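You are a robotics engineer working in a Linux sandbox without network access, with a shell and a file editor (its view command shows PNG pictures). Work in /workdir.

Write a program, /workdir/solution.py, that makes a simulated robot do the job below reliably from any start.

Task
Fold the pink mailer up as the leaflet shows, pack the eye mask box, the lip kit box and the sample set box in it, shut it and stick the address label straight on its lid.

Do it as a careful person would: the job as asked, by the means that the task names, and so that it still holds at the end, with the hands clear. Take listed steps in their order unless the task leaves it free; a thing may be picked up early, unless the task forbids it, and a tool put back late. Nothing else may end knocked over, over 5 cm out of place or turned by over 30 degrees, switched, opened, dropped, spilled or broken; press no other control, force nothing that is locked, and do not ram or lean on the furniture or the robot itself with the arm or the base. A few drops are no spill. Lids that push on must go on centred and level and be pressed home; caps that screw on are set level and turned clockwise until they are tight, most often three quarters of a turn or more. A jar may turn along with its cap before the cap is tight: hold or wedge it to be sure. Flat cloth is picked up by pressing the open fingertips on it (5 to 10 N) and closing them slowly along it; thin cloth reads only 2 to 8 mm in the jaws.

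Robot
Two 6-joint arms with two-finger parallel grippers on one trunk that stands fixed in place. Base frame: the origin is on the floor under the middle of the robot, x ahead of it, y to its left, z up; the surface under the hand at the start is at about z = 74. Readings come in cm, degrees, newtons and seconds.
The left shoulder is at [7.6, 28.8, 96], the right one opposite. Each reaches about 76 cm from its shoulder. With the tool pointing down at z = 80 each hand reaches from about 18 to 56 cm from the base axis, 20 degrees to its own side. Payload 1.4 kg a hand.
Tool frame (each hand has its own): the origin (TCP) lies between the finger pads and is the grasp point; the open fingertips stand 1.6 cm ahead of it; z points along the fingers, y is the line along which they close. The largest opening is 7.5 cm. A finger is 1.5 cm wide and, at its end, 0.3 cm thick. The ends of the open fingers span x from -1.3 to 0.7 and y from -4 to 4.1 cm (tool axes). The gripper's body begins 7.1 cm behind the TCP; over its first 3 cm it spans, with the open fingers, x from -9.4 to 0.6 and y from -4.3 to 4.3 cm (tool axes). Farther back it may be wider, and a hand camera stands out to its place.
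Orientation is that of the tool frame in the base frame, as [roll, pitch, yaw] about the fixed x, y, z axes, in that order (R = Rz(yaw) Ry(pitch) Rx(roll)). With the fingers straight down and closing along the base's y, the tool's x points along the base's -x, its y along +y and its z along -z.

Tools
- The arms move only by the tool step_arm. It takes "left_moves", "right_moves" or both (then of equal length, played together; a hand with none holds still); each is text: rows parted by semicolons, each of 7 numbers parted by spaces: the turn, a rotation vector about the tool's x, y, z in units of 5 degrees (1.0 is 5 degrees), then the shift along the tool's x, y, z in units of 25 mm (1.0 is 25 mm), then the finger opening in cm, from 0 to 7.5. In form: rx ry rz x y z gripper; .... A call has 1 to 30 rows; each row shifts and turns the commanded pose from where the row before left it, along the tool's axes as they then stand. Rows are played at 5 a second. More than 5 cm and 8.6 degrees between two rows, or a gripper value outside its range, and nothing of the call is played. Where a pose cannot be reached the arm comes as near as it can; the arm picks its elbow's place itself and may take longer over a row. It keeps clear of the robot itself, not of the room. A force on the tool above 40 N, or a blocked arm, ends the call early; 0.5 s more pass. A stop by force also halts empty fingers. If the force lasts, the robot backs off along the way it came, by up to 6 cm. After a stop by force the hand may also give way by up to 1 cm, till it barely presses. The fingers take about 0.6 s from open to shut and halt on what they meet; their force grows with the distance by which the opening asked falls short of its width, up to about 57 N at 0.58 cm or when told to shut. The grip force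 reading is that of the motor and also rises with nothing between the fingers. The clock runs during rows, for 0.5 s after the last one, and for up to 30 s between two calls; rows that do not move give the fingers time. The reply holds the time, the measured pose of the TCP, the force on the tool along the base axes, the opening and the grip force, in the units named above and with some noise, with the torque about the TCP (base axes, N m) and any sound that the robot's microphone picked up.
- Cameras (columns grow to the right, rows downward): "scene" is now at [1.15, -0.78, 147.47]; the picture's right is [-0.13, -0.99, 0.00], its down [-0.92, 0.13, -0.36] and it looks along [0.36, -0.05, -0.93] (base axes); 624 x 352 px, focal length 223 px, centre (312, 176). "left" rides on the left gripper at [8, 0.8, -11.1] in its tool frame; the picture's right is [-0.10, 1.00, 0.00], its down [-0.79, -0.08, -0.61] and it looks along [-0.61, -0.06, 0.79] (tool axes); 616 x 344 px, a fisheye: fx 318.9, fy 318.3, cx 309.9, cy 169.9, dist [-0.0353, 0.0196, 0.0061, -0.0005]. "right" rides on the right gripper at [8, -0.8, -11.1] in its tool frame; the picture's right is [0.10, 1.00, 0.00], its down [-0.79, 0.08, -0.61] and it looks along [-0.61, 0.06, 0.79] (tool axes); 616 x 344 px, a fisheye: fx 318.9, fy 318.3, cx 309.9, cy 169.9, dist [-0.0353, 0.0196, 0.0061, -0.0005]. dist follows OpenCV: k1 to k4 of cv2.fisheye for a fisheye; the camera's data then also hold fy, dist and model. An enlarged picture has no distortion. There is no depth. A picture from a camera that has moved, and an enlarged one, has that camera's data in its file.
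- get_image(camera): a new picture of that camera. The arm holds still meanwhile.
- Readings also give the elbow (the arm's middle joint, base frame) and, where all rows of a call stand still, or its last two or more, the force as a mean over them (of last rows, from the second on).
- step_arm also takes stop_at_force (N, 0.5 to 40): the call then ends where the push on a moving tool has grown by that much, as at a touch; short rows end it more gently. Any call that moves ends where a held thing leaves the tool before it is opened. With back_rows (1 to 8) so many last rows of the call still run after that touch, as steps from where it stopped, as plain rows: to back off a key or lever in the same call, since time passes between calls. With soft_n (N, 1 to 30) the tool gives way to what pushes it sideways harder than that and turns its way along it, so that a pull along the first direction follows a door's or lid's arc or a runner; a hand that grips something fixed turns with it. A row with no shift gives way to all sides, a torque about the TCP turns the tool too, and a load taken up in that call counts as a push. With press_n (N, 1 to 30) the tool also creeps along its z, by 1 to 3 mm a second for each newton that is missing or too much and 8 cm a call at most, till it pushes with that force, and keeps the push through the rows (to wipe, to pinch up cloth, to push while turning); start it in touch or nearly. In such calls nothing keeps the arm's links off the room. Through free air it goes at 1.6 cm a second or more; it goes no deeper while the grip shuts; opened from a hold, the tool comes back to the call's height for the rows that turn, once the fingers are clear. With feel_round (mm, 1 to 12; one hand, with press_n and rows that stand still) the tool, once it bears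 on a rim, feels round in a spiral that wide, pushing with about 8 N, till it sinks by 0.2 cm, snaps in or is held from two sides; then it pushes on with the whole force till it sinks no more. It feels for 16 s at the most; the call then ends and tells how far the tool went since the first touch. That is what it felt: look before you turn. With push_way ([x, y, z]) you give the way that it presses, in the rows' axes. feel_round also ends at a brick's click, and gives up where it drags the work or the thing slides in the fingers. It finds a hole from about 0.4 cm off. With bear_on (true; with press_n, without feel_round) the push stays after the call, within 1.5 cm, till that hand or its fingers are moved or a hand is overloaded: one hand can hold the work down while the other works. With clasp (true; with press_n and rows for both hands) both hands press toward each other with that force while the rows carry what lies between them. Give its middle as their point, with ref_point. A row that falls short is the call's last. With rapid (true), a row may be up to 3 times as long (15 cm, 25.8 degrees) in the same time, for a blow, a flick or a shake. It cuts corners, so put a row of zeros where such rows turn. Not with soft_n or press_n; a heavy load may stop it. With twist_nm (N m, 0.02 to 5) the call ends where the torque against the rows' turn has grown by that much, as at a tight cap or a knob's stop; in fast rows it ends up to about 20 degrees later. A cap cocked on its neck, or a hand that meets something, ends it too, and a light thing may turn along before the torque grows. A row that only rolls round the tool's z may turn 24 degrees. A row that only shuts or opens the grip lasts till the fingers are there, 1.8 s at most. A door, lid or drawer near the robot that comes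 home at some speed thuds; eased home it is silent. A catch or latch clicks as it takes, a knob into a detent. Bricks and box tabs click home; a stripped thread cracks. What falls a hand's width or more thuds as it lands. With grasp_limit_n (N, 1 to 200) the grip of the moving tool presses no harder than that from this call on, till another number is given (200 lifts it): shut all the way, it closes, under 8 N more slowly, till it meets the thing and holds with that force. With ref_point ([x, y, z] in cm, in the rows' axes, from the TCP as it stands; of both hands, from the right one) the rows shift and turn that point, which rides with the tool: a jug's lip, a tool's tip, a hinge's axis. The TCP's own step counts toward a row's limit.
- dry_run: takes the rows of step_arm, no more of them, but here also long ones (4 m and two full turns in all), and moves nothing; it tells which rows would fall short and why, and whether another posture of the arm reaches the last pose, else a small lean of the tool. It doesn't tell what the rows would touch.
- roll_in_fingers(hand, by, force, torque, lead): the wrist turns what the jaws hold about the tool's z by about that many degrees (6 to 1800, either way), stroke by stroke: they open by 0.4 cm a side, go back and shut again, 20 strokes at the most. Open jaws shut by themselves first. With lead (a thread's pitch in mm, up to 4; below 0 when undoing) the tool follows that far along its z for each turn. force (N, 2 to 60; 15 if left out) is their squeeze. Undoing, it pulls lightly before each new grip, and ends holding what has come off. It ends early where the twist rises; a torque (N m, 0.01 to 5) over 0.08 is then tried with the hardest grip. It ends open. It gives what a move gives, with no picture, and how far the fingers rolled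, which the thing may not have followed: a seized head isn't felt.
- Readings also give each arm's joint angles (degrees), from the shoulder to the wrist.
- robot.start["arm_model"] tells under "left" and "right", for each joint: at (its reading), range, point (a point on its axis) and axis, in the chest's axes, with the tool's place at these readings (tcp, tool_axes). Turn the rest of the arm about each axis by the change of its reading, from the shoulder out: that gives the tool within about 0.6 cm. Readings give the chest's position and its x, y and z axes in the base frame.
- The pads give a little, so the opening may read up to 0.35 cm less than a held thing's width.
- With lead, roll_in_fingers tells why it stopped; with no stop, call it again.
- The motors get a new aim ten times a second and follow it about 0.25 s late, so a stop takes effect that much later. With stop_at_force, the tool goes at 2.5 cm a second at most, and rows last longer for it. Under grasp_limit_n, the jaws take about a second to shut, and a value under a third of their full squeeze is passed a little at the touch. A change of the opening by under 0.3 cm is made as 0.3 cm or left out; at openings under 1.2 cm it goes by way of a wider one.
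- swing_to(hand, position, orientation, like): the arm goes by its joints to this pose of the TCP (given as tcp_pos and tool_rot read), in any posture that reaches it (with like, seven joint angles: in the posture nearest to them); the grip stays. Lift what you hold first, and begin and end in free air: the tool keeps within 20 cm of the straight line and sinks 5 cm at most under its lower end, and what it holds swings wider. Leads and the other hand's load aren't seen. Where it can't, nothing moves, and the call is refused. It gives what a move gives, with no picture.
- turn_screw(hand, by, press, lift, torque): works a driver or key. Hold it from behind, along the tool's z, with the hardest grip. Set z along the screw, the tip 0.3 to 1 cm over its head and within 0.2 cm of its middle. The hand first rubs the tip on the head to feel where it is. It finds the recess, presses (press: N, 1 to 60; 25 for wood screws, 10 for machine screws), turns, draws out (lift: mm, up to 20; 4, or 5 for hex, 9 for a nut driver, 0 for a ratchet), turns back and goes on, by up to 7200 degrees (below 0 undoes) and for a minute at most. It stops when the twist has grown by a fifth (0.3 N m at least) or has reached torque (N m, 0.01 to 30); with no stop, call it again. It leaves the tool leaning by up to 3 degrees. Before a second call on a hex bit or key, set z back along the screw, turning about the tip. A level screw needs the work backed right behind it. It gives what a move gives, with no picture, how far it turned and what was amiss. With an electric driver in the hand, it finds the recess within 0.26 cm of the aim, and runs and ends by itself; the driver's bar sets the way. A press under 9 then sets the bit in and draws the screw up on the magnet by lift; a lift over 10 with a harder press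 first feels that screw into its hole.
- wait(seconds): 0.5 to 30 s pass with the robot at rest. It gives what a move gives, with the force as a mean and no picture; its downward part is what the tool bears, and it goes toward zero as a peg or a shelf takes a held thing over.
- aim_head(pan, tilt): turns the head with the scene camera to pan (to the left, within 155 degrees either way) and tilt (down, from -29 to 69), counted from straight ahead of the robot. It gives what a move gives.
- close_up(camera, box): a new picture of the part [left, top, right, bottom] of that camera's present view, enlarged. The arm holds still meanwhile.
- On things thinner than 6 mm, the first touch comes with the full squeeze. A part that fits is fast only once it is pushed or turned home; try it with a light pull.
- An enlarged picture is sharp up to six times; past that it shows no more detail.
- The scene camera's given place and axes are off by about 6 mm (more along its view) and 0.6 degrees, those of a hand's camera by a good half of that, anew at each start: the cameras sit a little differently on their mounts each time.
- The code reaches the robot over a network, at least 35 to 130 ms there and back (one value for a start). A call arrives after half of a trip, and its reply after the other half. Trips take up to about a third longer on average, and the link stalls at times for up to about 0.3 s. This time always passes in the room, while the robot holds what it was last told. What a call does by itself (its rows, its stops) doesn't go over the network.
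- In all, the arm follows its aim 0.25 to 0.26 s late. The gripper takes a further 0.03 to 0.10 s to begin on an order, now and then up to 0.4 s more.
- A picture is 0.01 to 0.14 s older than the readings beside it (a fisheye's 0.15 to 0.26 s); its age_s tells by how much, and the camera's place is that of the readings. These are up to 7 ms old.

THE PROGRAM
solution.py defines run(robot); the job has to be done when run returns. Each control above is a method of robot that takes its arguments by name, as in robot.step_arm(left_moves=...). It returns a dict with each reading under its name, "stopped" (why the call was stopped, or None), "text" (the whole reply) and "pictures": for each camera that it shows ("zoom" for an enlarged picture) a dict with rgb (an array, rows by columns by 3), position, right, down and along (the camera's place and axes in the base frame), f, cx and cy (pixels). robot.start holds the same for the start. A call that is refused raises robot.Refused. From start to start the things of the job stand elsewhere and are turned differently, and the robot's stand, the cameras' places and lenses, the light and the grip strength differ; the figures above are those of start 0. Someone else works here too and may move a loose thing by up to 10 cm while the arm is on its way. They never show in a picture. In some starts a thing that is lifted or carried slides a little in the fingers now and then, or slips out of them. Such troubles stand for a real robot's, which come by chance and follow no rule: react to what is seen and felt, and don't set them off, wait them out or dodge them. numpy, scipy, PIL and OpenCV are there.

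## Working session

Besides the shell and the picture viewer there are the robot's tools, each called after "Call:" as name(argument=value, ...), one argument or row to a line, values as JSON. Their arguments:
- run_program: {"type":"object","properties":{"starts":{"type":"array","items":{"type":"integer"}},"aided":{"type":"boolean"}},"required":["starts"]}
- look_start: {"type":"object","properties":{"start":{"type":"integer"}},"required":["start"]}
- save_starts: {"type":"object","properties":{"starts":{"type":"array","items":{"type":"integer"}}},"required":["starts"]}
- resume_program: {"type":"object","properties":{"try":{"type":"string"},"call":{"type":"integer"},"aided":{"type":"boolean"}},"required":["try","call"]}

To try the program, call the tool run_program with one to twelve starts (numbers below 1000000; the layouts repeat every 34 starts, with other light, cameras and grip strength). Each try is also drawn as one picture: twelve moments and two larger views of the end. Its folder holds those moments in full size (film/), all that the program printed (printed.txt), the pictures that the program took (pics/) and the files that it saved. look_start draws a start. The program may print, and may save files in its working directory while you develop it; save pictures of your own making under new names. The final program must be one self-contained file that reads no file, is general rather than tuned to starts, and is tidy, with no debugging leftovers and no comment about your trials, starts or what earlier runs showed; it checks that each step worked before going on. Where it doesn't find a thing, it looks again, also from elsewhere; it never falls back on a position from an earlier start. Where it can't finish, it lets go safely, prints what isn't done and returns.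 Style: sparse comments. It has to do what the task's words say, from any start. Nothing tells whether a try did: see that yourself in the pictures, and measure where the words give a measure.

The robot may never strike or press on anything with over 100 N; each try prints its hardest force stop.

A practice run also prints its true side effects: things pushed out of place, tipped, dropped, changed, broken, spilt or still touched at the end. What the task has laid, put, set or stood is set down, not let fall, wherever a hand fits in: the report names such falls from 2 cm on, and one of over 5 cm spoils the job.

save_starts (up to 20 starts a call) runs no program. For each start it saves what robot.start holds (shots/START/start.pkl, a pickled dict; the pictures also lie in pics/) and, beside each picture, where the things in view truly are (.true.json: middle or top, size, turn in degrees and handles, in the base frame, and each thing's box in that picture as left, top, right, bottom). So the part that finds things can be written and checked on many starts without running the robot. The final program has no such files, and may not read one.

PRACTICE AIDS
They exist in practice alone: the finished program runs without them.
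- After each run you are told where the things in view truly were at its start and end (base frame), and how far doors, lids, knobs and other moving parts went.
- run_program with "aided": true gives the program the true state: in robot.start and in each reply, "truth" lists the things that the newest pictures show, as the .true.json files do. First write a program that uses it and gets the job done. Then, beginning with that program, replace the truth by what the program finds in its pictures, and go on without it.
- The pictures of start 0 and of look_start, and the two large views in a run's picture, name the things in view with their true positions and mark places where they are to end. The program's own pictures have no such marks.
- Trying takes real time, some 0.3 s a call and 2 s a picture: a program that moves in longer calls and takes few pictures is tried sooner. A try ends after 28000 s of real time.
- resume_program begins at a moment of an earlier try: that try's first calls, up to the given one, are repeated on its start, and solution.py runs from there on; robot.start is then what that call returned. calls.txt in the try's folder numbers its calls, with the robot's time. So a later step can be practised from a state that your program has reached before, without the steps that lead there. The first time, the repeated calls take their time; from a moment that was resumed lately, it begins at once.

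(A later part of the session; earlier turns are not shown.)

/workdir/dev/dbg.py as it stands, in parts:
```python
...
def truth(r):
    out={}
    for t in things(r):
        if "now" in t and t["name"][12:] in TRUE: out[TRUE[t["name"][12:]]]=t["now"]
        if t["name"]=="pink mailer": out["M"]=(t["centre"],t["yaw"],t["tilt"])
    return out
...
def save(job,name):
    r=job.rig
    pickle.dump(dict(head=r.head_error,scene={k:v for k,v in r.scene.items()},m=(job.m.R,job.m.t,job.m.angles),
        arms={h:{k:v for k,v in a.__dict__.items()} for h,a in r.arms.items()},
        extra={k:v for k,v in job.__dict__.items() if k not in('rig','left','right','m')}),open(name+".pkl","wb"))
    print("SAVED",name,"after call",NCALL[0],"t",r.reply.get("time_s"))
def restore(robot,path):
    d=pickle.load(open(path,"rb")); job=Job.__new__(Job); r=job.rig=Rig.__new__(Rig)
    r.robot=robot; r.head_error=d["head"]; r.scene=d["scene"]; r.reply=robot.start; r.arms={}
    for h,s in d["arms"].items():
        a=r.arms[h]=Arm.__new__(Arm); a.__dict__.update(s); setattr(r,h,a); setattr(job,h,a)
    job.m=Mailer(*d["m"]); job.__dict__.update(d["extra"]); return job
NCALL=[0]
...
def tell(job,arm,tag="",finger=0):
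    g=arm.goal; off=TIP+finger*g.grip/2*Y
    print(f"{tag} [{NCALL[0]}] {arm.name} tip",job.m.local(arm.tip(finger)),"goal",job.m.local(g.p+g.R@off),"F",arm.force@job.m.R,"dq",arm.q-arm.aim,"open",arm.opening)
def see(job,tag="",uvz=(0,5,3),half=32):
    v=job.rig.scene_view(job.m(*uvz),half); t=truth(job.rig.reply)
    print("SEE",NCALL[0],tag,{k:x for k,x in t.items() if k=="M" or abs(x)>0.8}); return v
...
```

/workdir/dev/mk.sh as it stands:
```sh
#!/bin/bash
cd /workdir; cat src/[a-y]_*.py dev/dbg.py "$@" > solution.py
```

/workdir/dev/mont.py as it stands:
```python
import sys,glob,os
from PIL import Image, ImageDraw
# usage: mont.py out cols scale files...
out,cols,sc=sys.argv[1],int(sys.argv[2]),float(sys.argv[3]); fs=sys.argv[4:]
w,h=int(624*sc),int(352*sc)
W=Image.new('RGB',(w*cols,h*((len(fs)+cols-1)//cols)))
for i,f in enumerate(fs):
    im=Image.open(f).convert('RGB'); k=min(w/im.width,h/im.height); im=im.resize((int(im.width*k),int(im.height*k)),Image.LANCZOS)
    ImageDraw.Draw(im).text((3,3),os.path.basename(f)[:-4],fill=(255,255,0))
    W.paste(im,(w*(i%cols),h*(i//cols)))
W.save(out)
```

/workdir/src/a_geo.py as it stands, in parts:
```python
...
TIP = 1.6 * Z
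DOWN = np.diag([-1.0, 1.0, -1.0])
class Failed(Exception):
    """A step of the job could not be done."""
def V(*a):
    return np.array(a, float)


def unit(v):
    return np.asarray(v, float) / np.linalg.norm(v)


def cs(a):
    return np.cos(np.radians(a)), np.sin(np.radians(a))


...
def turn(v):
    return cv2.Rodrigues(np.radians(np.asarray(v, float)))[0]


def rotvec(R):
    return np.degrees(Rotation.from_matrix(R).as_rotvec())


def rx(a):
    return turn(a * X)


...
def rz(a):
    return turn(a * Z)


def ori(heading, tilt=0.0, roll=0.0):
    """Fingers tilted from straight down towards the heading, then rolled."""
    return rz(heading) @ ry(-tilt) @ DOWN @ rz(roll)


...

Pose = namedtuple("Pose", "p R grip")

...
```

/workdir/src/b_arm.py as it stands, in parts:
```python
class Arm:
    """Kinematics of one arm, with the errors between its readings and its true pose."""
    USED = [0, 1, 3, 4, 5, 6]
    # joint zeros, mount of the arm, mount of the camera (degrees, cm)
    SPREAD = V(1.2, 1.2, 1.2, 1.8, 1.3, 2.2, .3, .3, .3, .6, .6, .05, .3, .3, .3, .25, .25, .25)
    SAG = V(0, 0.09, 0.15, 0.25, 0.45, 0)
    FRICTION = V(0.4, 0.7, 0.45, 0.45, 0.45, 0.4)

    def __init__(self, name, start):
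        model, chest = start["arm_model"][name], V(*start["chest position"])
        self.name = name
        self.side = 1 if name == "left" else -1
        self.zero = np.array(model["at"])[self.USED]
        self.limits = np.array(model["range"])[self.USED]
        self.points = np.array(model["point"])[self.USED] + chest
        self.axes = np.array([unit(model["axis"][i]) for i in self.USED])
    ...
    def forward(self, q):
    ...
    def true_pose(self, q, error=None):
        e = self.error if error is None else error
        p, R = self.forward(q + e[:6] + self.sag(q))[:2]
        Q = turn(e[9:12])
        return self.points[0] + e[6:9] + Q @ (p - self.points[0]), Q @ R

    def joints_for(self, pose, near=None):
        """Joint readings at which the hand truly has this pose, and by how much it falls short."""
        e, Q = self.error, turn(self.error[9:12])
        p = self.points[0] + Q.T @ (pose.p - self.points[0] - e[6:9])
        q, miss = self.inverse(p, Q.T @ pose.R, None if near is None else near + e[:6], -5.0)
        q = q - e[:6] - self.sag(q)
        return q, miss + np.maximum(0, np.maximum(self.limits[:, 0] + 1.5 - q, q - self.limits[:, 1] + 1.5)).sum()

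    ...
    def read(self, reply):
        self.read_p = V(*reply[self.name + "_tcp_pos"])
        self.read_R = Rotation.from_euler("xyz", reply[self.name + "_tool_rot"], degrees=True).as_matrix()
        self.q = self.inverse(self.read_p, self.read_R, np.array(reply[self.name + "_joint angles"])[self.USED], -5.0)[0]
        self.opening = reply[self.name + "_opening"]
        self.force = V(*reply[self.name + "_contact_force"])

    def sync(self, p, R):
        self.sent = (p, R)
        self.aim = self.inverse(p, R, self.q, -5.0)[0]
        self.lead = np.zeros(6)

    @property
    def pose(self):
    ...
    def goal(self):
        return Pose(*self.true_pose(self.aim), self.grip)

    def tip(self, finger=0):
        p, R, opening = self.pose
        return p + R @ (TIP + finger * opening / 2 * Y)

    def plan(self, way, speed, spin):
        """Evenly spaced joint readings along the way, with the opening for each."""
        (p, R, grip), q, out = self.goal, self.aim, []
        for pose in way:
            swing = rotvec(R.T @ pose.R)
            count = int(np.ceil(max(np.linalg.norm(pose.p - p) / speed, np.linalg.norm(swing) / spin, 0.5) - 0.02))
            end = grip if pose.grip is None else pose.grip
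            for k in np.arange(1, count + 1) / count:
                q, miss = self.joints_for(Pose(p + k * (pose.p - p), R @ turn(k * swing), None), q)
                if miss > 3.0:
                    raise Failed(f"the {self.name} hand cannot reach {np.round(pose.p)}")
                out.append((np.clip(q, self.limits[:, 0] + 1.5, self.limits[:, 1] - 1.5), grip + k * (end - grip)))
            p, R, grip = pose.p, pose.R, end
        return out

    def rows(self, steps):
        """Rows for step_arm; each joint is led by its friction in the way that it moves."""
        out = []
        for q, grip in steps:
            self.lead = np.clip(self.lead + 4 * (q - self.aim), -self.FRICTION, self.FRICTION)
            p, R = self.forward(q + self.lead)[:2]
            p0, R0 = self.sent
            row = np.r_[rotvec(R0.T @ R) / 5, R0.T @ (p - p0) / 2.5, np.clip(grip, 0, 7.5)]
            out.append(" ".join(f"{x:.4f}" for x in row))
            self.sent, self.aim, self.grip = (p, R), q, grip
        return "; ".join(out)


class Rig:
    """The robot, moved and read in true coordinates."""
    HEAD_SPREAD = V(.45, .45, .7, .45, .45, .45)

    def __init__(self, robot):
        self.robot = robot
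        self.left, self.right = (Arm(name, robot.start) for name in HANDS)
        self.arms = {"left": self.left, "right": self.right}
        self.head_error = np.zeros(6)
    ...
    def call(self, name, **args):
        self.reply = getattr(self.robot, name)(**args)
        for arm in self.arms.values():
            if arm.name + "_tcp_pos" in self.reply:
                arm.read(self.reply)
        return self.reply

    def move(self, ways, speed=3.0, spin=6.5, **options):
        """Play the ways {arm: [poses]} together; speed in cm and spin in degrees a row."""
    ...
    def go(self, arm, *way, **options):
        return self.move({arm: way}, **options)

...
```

```bash
cd /workdir
python3 - <<'EOF'
s=open('src/a_geo.py').read()
s=s[:s.index('Pose = namedtuple')]+'''# push: the force (N) with which the fingertips are to press on what they touch
Pose = namedtuple("Pose", "p R grip push", defaults=(None, np.zeros(3)))


def at(point, R, grip=None, finger=0, push=np.zeros(3)):
    """Pose with a fingertip (finger = +-1) or the middle of both tips at the point."""
    offset = TIP + (finger * grip / 2 * Y if finger else 0)
    return Pose(np.asarray(point, float) - R @ offset, R, grip, push)


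def tool(along, closing):
    """Orientation with the fingers pointing along one direction and the tool's y nearest to the other."""
    z = unit(along)
    x = unit(np.cross(closing, z))
    return np.c_[x, np.cross(z, x), z]


'''
open('src/a_geo.py','w').write(s)
s=open('src/b_arm.py').read()
s=s.replace('''    FRICTION = V(0.4, 0.7, 0.45, 0.45, 0.45, 0.4)
''','''    FRICTION = V(0.3, 0.7, 0.45, 0.45, 0.45, 0.35)
    STIFFNESS = V(1.4, 1.4, 1.4, 0.175, 0.175, 0.175)
''')
s=s.replace('''        self.lead = np.zeros(6)

''','''        self.lead, self.push = np.zeros(6), np.zeros(3)

''')
s=s.replace("return Pose(*self.true_pose(self.aim), self.grip)","return Pose(*self.true_pose(self.aim), self.grip, self.push)")
s=s.replace("p, R, opening = self.pose\n","p, R, opening, _ = self.pose\n")
a=s.index('    def plan(self'); b=s.index('class Rig')
s=s[:a]+'''    def plan(self, way, speed, spin):
        """Evenly spaced steps along the way: joint readings, opening and push."""
        last, q, out = self.goal, self.aim, []
        for pose in way:
            pose = pose._replace(grip=last.grip) if pose.grip is None else pose
            swing = rotvec(last.R.T @ pose.R)
            count = int(np.ceil(max(np.linalg.norm(pose.p - last.p) / speed, np.linalg.norm(swing) / spin,
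                                    np.linalg.norm(pose.push - last.push) / 3.5, 0.5) - 0.02))
            for k in np.arange(1, count + 1) / count:
                q, miss = self.joints_for(Pose(last.p + k * (pose.p - last.p), last.R @ turn(k * swing)), q)
                if miss > 3.0:
                    raise Failed(f"the {self.name} hand cannot reach {np.round(pose.p)}")
                out.append((np.clip(q, self.limits[:, 0] + 1.5, self.limits[:, 1] - 1.5),
                            last.grip + k * (pose.grip - last.grip), last.push + k * (pose.push - last.push)))
            last = pose
        return out

    def rows(self, steps):
        """Rows for step_arm; each joint is led by its friction and by the push that it has to give."""
        out = []
        for q, grip, push in steps:
            p, R, points, axes = self.forward(q)
            torque = np.cross(axes, p + R @ TIP - points) / 100 @ np.c_[push, self.push]
            give, before = (torque / self.STIFFNESS[:, None]).T
            self.lead = np.clip(self.lead + 4 * (q - self.aim) + give - before, -self.FRICTION, self.FRICTION)
            p, R = self.forward(np.clip(q + self.lead + give, self.limits[:, 0] + 0.5, self.limits[:, 1] - 0.5))[:2]
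            p0, R0 = self.sent
            row = np.r_[rotvec(R0.T @ R) / 5, R0.T @ (p - p0) / 2.5, np.clip(grip, 0, 7.5)]
            out.append(" ".join(f"{x:.4f}" for x in row))
            self.sent, self.aim, self.grip, self.push = (p, R), q, grip, push
        return "; ".join(out)


'''+s[b:]
open('src/b_arm.py','w').write(s)
s=open('dev/dbg.py').read()
s=s.replace("a.__dict__.update(s); ","a.push=np.zeros(3); a.__dict__.update(s); ")
s+='''
def closeup(job,arm,finger,tag=""):
    p,R,g,_=arm.pose; c=V(310,140)+V(finger*g/2*21.7,0)
    job.rig.call("close_up",camera=arm.name,box=[int(c[0]-80),int(c[1]-45),int(c[0]+80),int(c[1]+45)]); t=truth(job.rig.reply)
    print("CLOSE",NCALL[0],tag,{k:x for k,x in t.items() if k=="M" or abs(x)>0.8})
'''
open('dev/dbg.py','w').write(s)
EOF
cat > dev/e.py <<'EOF'
def run(robot):
    job=restore(robot,"/workdir/runs/017_start21/cal.pkl"); NCALL[0]=18; rig=job.rig; m=job.m
    L,Rt=job.left,job.right; U,W=m.R[:,0],m.R[:,1]
    RH=ori(-50,15); P=m(-1,3,0.3)
    g=3; R=rz(m.yaw+90)@rx(30)@DOWN; v=8.8
    rig.move({L:[at(P+8*Z,RH,7.5),at(P+1*Z,RH,7.5)],Rt:[at(m(16,v,8),R,g,-1),at(m(16,v,1.5),R,g,-1)]})
    rig.move({L:[at(P,RH,7.5),at(P,RH,7.5,push=-12*Z)],Rt:[at(m(15.6,v,0.1),R,g,-1),at(m(15.6,v,0.1),R,g,-1,-1.5*Z)]},speed=0.7)
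    tell(job,L); tell(job,Rt,"down",-1)
    rig.go(Rt,at(m(14.42,v,0.1),R,g,-1,-1*Z),at(m(14.42,v,0.1),R,g,-1,-1*Z-3*U),speed=0.5); tell(job,Rt,"edge",-1); closeup(job,Rt,-1)
    def arc(a,r=5.44,f=2.5):
        c,s=cs(a); return at(m(8.98+r*c,v,0.15+r*s),R,g,-1,-f*(c*U+s*Z))
    a0=0
    for a1 in (10,25,45,60,75):
        rig.go(Rt,*[arc(a) for a in range(a0+5,a1+1,5)]); a0=a1; tell(job,Rt,a1,-1); closeup(job,Rt,-1)
    rig.go(Rt,arc(70,7.5,0),arc(45,9,0)); closeup(job,Rt,-1,"released"); see(job)
    save(job,"s")
EOF
dev/mk.sh dev/e.py
```

```text
(no output)
```

Call:
resume_program(
  try="017_start21",
  call=18,
  aided=true,
)

```text
start 21: the program ran to its end; ended at 44 s after 17 calls; force stops 0; side effects: parcel is still touched; picture: runs/020_start21/film.png
truly, at the start (base frame, cm): pink mailer middle [40.5, -7.6, 74.1], turned -91.0 degrees; eye mask box middle [44.8, -42.8, 74.8], turned -47.0 degrees; pink mailer inside top [40.9, -7.6, 74.3], turned -91.0 degrees; lip kit box middle [52.1, -28.2, 74.8], turned -44.0 degrees; sample set box middle [62.6, -27.4, 74.8], turned -10.0 degrees; address label middle [47.4, 30.6, 81.5], turned -76.0 degrees; pink mailer left front ear middle [31.9, 4.2, 74.1], turned to -0.0 degrees (shut 90.0, open 0.0); pink mailer front wall middle [31.5, -7.4, 74.1], turned to -0.0 degrees (shut 90.0, open 0.0); pink mailer left outer wall middle [40.8, 4.9, 74.1], turned to -0.0 degrees (shut 90.0, open 0.0); pink mailer left wall top middle [40.9, 8.4, 74.1], turned to 0.0 degrees (shut 90.0, open 0.0); pink mailer left inner wall middle [41.0, 11.8, 74.1], turned to 0.0 degrees (shut 90.0, open 0.0); pink mailer left back ear middle [49.7, 3.8, 74.1], turned to 0.0 degrees (shut 90.0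, open 0.0); pink mailer right front ear middle [31.3, -19.0, 74.1], turned to -0.0 degrees (shut 90.0, open 0.0); pink mailer back wall middle [49.6, -7.8, 74.1], turned to -0.0 degrees (shut 90.0, open 0.0); pink mailer right outer wall middle [40.2, -20.1, 74.1], turned to -0.0 degrees (shut 90.0, open 0.0); pink mailer right wall top middle [40.1, -23.6, 74.1], turned to 0.0 degrees (shut 90.0, open 0.0)
truly, at the end (base frame, cm): pink mailer middle [40.5, -7.6, 74.1], turned -91.0 degrees; eye mask box middle [44.8, -42.8, 74.8], turned -47.0 degrees; pink mailer inside top [40.9, -7.6, 74.3], turned -91.0 degrees; lip kit box middle [52.1, -28.1, 74.8], turned -45.0 degrees; sample set box middle [62.6, -27.4, 74.8], turned -10.0 degrees; address label middle [47.4, 30.6, 81.5], turned -76.0 degrees; pink mailer back wall middle [49.6, -7.8, 74.1], turned to 0.0 degrees (shut 90.0, open 0.0); pink mailer right back ear middle [49.1, -19.5, 74.1], turned to 0.0 degrees (shut 90.0, open 0.0); pink mailer left outer wall middle [40.8, 4.9, 74.1], turned to 0.0 degrees (shut 90.0, open 0.0); pink mailer front wall middle [31.5, -7.4, 74.1], turned to -0.0 degrees (shut 90.0, open 0.0); pink mailer left back ear middle [49.7, 3.8, 74.1], turned to 0.0 degrees (shut 90.0, open 0.0); pink mailer right wall top middle [40.1, -23.6, 74.1], turned to -0.0 degrees (shut 90.0, open 0.0); pink mailer right outer wall middle [40.2, -20.1, 74.1], turned to 0.0 degrees (shut 90.0, open 0.0); pink mailer right inner wall middle [40.0, -27.0, 74.1], turned to -0.0 degrees (shut 90.0, open 0.0); pink mailer right lid wing middle [58.2, -18.6, 74.1], turned to 0.0 degrees (shut 90.0, open 0.0); pink mailer left wall top middle [40.9, 8.4, 74.1], turned to -0.0 degrees (shut 90.0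, open 0.0)
truly, parts that move: pink mailer left front ear turns from 90 (shut) to 0 (open) degrees: -0 at the start, -0 to -0 on the way, -0 at the end; pink mailer front wall turns from 90 (shut) to 0 (open) degrees: -0 at the start, -0 to -0 on the way, -0 at the end; pink mailer left outer wall turns from 90 (shut) to 0 (open) degrees: -0 at the start, -0 to -0 on the way, 0 at the end; pink mailer left wall top turns from 90 (shut) to 0 (open) degrees: 0 at the start, 0 to 0 on the way, -0 at the end; pink mailer left inner wall turns from 90 (shut) to 0 (open) degrees: 0 at the start, 0 to 0 on the way, 0 at the end; pink mailer left back ear turns from 90 (shut) to 0 (open) degrees: 0 at the start, 0 to 0 on the way, 0 at the end; pink mailer right front ear turns from 90 (shut) to 0 (open) degrees: -0 at the start, -0 to -0 on the way, -0 at the end; pink mailer back wall turns from 90 (shut) to 0 (open) degrees: -0 at the start, -0 to -0 on the way, 0 at the end
 [20] left tip [-0.9   2.64  0.19] goal [-1.01  2.98  0.28] F [ 1.51  3.24 14.1 ] dq [ 0.23 -0.22  0.66 -0.29 -0.26  0.4 ] open 7.49
down [20] right tip [15.82  8.71  0.95] goal [15.6   8.79  0.1 ] F [1.28 0.93 4.7 ] dq [-0.21 -1.44  0.55  0.71  0.24 -0.04] open 3.0
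edge [21] right tip [13.05  8.62  0.69] goal [14.42  8.79  0.1 ] F [ 0.56  1.52 -0.2 ] dq [ 0.99 -0.92  1.03 -0.83 -2.19  0.52] open 3.0
CLOSE 22  {'M': ([40.5, -7.6, 74.1], -91.0, 0)}
10 [23] right tip [13.03  8.46  1.34] goal [14.34  8.79  1.09] F [ 0.03 -1.1  -0.  ] dq [ 0.96  0.09  0.03  0.19 -2.05  0.49] open 3.0
CLOSE 24  {'M': ([40.5, -7.6, 74.1], -91.0, 0)}
25 [25] right tip [12.9   8.69  2.27] goal [13.91  8.79  2.44] F [ 0.37  1.01 -0.7 ] dq [ 0.65  0.64 -0.11 -0.46 -1.92  0.01] open 3.0
CLOSE 26  {'M': ([40.5, -7.6, 74.1], -91.0, 0)}
45 [27] right tip [12.24  8.36  3.16] goal [12.83  8.79  3.99] F [-0.32  0.89 -1.1 ] dq [ 0.53  1.15  0.31 -0.54 -0.86 -0.16] open 3.0
CLOSE 28  {'M': ([40.5, -7.6, 74.1], -91.0, 0)}
60 [29] right tip [11.44  8.31  3.88] goal [11.71  8.79  4.86] F [ 0.65 -1.78  0.1 ] dq [ 0.39  1.04  0.61 -0.64 -0.15 -0.24] open 3.0
CLOSE 30  {'M': ([40.5, -7.6, 74.1], -91.0, 0)}
75 [31] right tip [10.56  8.6   4.54] goal [10.39  8.79  5.4 ] F [ 0.96  1.63 -0.1 ] dq [-0.02  0.94  0.26 -0.49  0.32 -0.52] open 3.0
CLOSE 32  {'M': ([40.5, -7.6, 74.1], -91.0, 0)}
CLOSE 34 released {'M': ([40.5, -7.6, 74.1], -91.0, 0)}
SEE 35  {'M': ([40.5, -7.6, 74.1], -91.0, 0)}
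SAVED s after call 35 t None
```

```bash
cd /workdir; python3 dev/mont.py m1.png 3 0.7 runs/020_start21/pics/*zoom.png
```

```text
(no output)
```

View /workdir/m1.png

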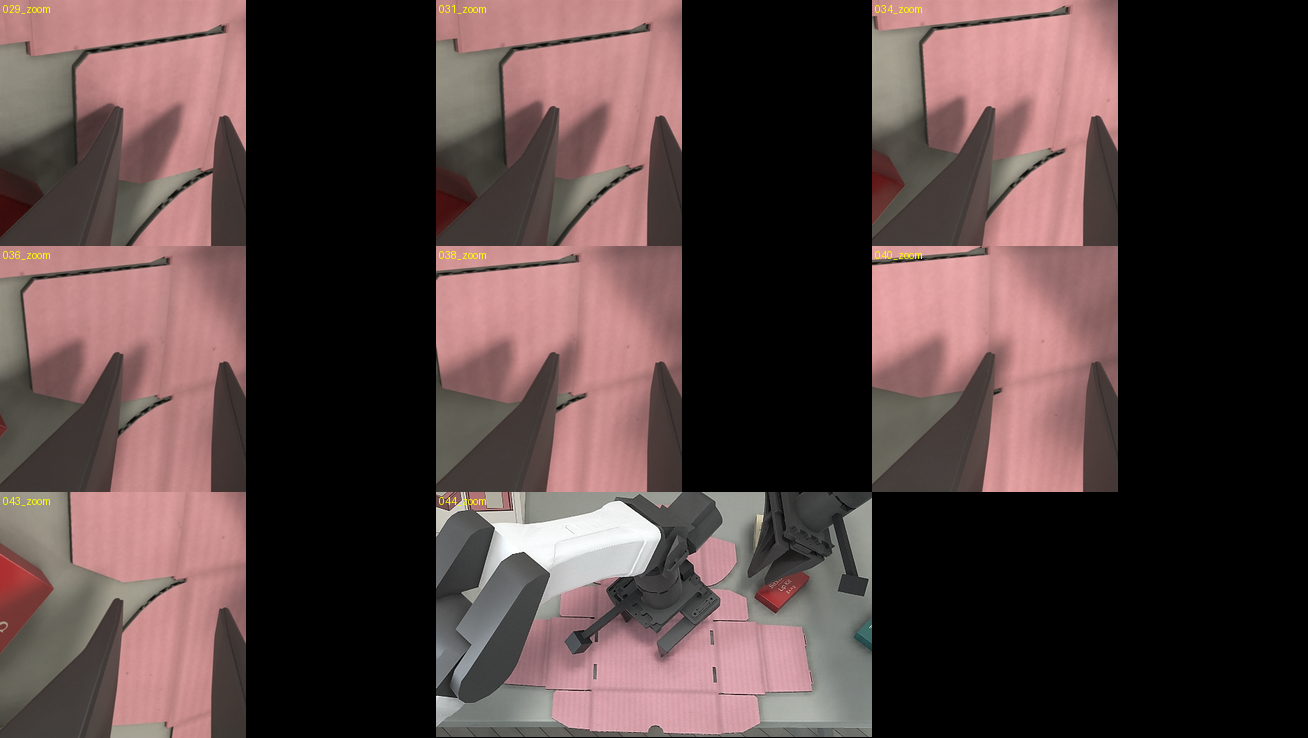

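```bash
cd /workdir; wc -l src/* dev/*; cat src/a_geo.py src/b_arm.py
```

```text
    80 src/a_geo.py
   196 src/b_arm.py
    75 src/c_view.py
   137 src/d_model.py
   184 src/e_fit.py
    44 src/f_job.py
   136 dev/base.py
  3168 dev/calfit.pkl
    62 dev/dbg.py
    17 dev/draw.py
    16 dev/e.py
    26 dev/e1.py
     4 dev/env.py
   106 dev/fit.py
    22 dev/geo.py
     2 dev/mk.sh
    80 dev/model.py
    11 dev/mont.py
    10 dev/t.py
    14 dev/t2.py
    24 dev/t3.py
  4414 total
"""Fold the pink mailer, pack the three boxes, shut it and stick on the label."""
from collections import namedtuple

import cv2
import numpy as np
from scipy.spatial.transform import Rotation

TABLE = 74.0
HANDS = ("left", "right")
X, Y, Z = np.eye(3)
TIP = 1.6 * Z
DOWN = np.diag([-1.0, 1.0, -1.0])


class Failed(Exception):
    """A step of the job could not be done."""


def V(*a):
    return np.array(a, float)


def unit(v):
    return np.asarray(v, float) / np.linalg.norm(v)


def cs(a):
    return np.cos(np.radians(a)), np.sin(np.radians(a))


def wrap(a, period=360.0):
    return (a + period / 2) % period - period / 2


def turn(v):
    return cv2.Rodrigues(np.radians(np.asarray(v, float)))[0]


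def rotvec(R):
    return np.degrees(Rotation.from_matrix(R).as_rotvec())


def rx(a):
    return turn(a * X)


def ry(a):
    return turn(a * Y)


def rz(a):
    return turn(a * Z)


def ori(heading, tilt=0.0, roll=0.0):
    """Fingers tilted from straight down towards the heading, then rolled."""
    return rz(heading) @ ry(-tilt) @ DOWN @ rz(roll)


def bearing(v):
    return float(np.degrees(np.arctan2(v[1], v[0])))


# push: the force (N) with which the fingertips are to press on what they touch
Pose = namedtuple("Pose", "p R grip push", defaults=(None, np.zeros(3)))


def at(point, R, grip=None, finger=0, push=np.zeros(3)):
    """Pose with a fingertip (finger = +-1) or the middle of both tips at the point."""
    offset = TIP + (finger * grip / 2 * Y if finger else 0)
    return Pose(np.asarray(point, float) - R @ offset, R, grip, push)


def tool(along, closing):
    """Orientation with the fingers pointing along one direction and the tool's y nearest to the other."""
    z = unit(along)
    x = unit(np.cross(closing, z))
    return np.c_[x, np.cross(z, x), z]


class Arm:
    """Kinematics of one arm, with the errors between its readings and its true pose."""
    USED = [0, 1, 3, 4, 5, 6]
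    # joint zeros, mount of the arm, mount of the camera (degrees, cm)
    SPREAD = V(1.2, 1.2, 1.2, 1.8, 1.3, 2.2, .3, .3, .3, .6, .6, .05, .3, .3, .3, .25, .25, .25)
    SAG = V(0, 0.09, 0.15, 0.25, 0.45, 0)
    FRICTION = V(0.3, 0.7, 0.45, 0.45, 0.45, 0.35)
    STIFFNESS = V(1.4, 1.4, 1.4, 0.175, 0.175, 0.175)

    def __init__(self, name, start):
        model, chest = start["arm_model"][name], V(*start["chest position"])
        self.name = name
        self.side = 1 if name == "left" else -1
        self.zero = np.array(model["at"])[self.USED]
        self.limits = np.array(model["range"])[self.USED]
        self.points = np.array(model["point"])[self.USED] + chest
        self.axes = np.array([unit(model["axis"][i]) for i in self.USED])
        self.tcp = model["tcp"] + chest
        u, _, vt = np.linalg.svd(np.array(model["tool_axes"]).T)
        self.tool = u @ vt
        self.error = np.zeros(len(self.SPREAD))
        self.q = self.zero.copy()
        self.read(start)
        self.sync(self.read_p, self.read_R)
        self.grip = float(np.clip(self.opening, 0, 7.5))

    def forward(self, q):
        R, t, points, axes = np.eye(3), np.zeros(3), [], []
        for axis, point, angle in zip(self.axes, self.points, q - self.zero):
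            points.append(R @ point + t)
            axes.append(R @ axis)
            Q = turn(axis * angle)
            t = t + R @ (point - Q @ point)
            R = R @ Q
        return R @ self.tcp + t, R @ self.tool, np.array(points), np.array(axes)

    def inverse(self, p, R, q=None, margin=0.0):
        """Joint angles for a pose and how far they miss it."""
        q = V(0, 30, 80, 50, 90, 0) if q is None else q
        for _ in range(40):
            p1, R1, points, axes = self.forward(q)
            miss = np.r_[p - p1, 20 * cv2.Rodrigues(R @ R1.T)[0].ravel()]
            if np.linalg.norm(miss) < 0.005:
                break
            J = np.r_[np.cross(axes, p1 - points).T, 20 * axes.T]
            step = np.degrees(np.linalg.solve(J.T @ J + 0.3 * np.eye(6), J.T @ miss))
            step *= min(1, 25 / np.abs(step).max())
            q = np.clip(q + step, self.limits[:, 0] + margin, self.limits[:, 1] - margin)
        return q, float(np.linalg.norm(miss))

    def sag(self, q):
        p, R, points, axes = self.forward(q)
        masses = ((points[1:3].mean(0), 2, 0.9), (points[2:4].mean(0), 3, 1.2),
                  (points[4], 4, 0.4), (p - 11 * R[:, 2], 6, 0.9))
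        torque = np.zeros(6)
        for centre, joints, kg in masses:
            torque[:joints] -= 0.098 * kg * np.cross(axes, centre - points)[:joints, 2]
        return self.SAG * (torque - V(0, 7, 0, 0, 0, 0))

    def true_pose(self, q, error=None):
        e = self.error if error is None else error
        p, R = self.forward(q + e[:6] + self.sag(q))[:2]
        Q = turn(e[9:12])
        return self.points[0] + e[6:9] + Q @ (p - self.points[0]), Q @ R

    def joints_for(self, pose, near=None):
        """Joint readings at which the hand truly has this pose, and by how much it falls short."""
        e, Q = self.error, turn(self.error[9:12])
        p = self.points[0] + Q.T @ (pose.p - self.points[0] - e[6:9])
        q, miss = self.inverse(p, Q.T @ pose.R, None if near is None else near + e[:6], -5.0)
        q = q - e[:6] - self.sag(q)
        return q, miss + np.maximum(0, np.maximum(self.limits[:, 0] + 1.5 - q, q - self.limits[:, 1] + 1.5)).sum()

    def reaches(self, poses):
        q = None
        for pose in poses:
            q, miss = self.joints_for(pose, q)
            if miss > 0.1:
                return False
        return True

    def read(self, reply):
        self.read_p = V(*reply[self.name + "_tcp_pos"])
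        self.read_R = Rotation.from_euler("xyz", reply[self.name + "_tool_rot"], degrees=True).as_matrix()
        self.q = self.inverse(self.read_p, self.read_R, np.array(reply[self.name + "_joint angles"])[self.USED], -5.0)[0]
        self.opening = reply[self.name + "_opening"]
        self.force = V(*reply[self.name + "_contact_force"])

    def sync(self, p, R):
        self.sent = (p, R)
        self.aim = self.inverse(p, R, self.q, -5.0)[0]
        self.lead, self.push = np.zeros(6), np.zeros(3)

    @property
    def pose(self):
        return Pose(*self.true_pose(self.q), self.opening)

    @property
    def goal(self):
        return Pose(*self.true_pose(self.aim), self.grip, self.push)

    def tip(self, finger=0):
        p, R, opening, _ = self.pose
        return p + R @ (TIP + finger * opening / 2 * Y)

    def plan(self, way, speed, spin):
        """Evenly spaced steps along the way: joint readings, opening and push."""
        last, q, out = self.goal, self.aim, []
        for pose in way:
            pose = pose._replace(grip=last.grip) if pose.grip is None else pose
            swing = rotvec(last.R.T @ pose.R)
            count = int(np.ceil(max(np.linalg.norm(pose.p - last.p) / speed, np.linalg.norm(swing) / spin,
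                                    np.linalg.norm(pose.push - last.push) / 3.5, 0.5) - 0.02))
            for k in np.arange(1, count + 1) / count:
                q, miss = self.joints_for(Pose(last.p + k * (pose.p - last.p), last.R @ turn(k * swing)), q)
                if miss > 3.0:
                    raise Failed(f"the {self.name} hand cannot reach {np.round(pose.p)}")
                out.append((np.clip(q, self.limits[:, 0] + 1.5, self.limits[:, 1] - 1.5),
                            last.grip + k * (pose.grip - last.grip), last.push + k * (pose.push - last.push)))
            last = pose
        return out

    def rows(self, steps):
        """Rows for step_arm; each joint is led by its friction and by the push that it has to give."""
        out = []
        for q, grip, push in steps:
            p, R, points, axes = self.forward(q)
            torque = np.cross(axes, p + R @ TIP - points) / 100 @ np.c_[push, self.push]
            give, before = (torque / self.STIFFNESS[:, None]).T
            self.lead = np.clip(self.lead + 4 * (q - self.aim) + give - before, -self.FRICTION, self.FRICTION)
            p, R = self.forward(np.clip(q + self.lead + give, self.limits[:, 0] + 0.5, self.limits[:, 1] - 0.5))[:2]
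            p0, R0 = self.sent
            row = np.r_[rotvec(R0.T @ R) / 5, R0.T @ (p - p0) / 2.5, np.clip(grip, 0, 7.5)]
            out.append(" ".join(f"{x:.4f}" for x in row))
            self.sent, self.aim, self.grip, self.push = (p, R), q, grip, push
        return "; ".join(out)


class Rig:
    """The robot, moved and read in true coordinates."""
    HEAD_SPREAD = V(.45, .45, .7, .45, .45, .45)

    def __init__(self, robot):
        self.robot = robot
        self.left, self.right = (Arm(name, robot.start) for name in HANDS)
        self.arms = {"left": self.left, "right": self.right}
        self.head_error = np.zeros(6)
        self.scene = robot.start["pictures"]["scene"]
        self.reply = robot.start

    def call(self, name, **args):
        self.reply = getattr(self.robot, name)(**args)
        for arm in self.arms.values():
            if arm.name + "_tcp_pos" in self.reply:
                arm.read(self.reply)
        return self.reply

    def move(self, ways, speed=3.0, spin=6.5, **options):
        """Play the ways {arm: [poses]} together; speed in cm and spin in degrees a row."""
        plans = {arm: arm.plan(way, speed, spin) for arm, way in ways.items()}
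        count = max(map(len, plans.values()))
        for first in range(0, count, 30):
            rows = {arm.name + "_moves": arm.rows((steps + steps[-1:] * (count - len(steps)))[first:first + 30])
                    for arm, steps in plans.items()}
            reply = self.call("step_arm", **rows, **options)
            if reply["stopped"] or "out of reach" in reply["text"]:
                for arm in plans:
                    arm.sync(arm.read_p, arm.read_R)
                return False
        return True

    def go(self, arm, *way, **options):
        return self.move({arm: way}, **options)

    def swing(self, arm, pose):
        q = arm.joints_for(pose)[0]
        p, R = arm.forward(q)[:2]
        self.call("swing_to", hand=arm.name, position=p.tolist(), like=np.insert(q, 2, 0).tolist(),
                  orientation=Rotation.from_matrix(R).as_euler("xyz", degrees=True).tolist())
        arm.sync(p, R)

    def hand_view(self, arm):
        return View(self.call("get_image", camera=arm.name)["pictures"][arm.name], self, arm)

    def scene_view(self, centre=None, half=None):
        """The whole scene, or an enlargement that spans half (cm) to each side of the centre."""
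        if centre is None:
            self.scene = self.call("get_image", camera="scene")["pictures"]["scene"]
            return View(self.scene, self)
        whole = View(self.scene, self)
        reach = self.scene["f"] * half / ((centre - whole.eye) @ whole.axes[2]) * whole.size / whole.size[0]
        middle = np.clip(whole.px(centre), reach, whole.size - reach)
        box = np.r_[middle - reach, middle + reach].astype(int).tolist()
        return View(self.call("close_up", camera="scene", box=box)["pictures"]["zoom"], self)
```

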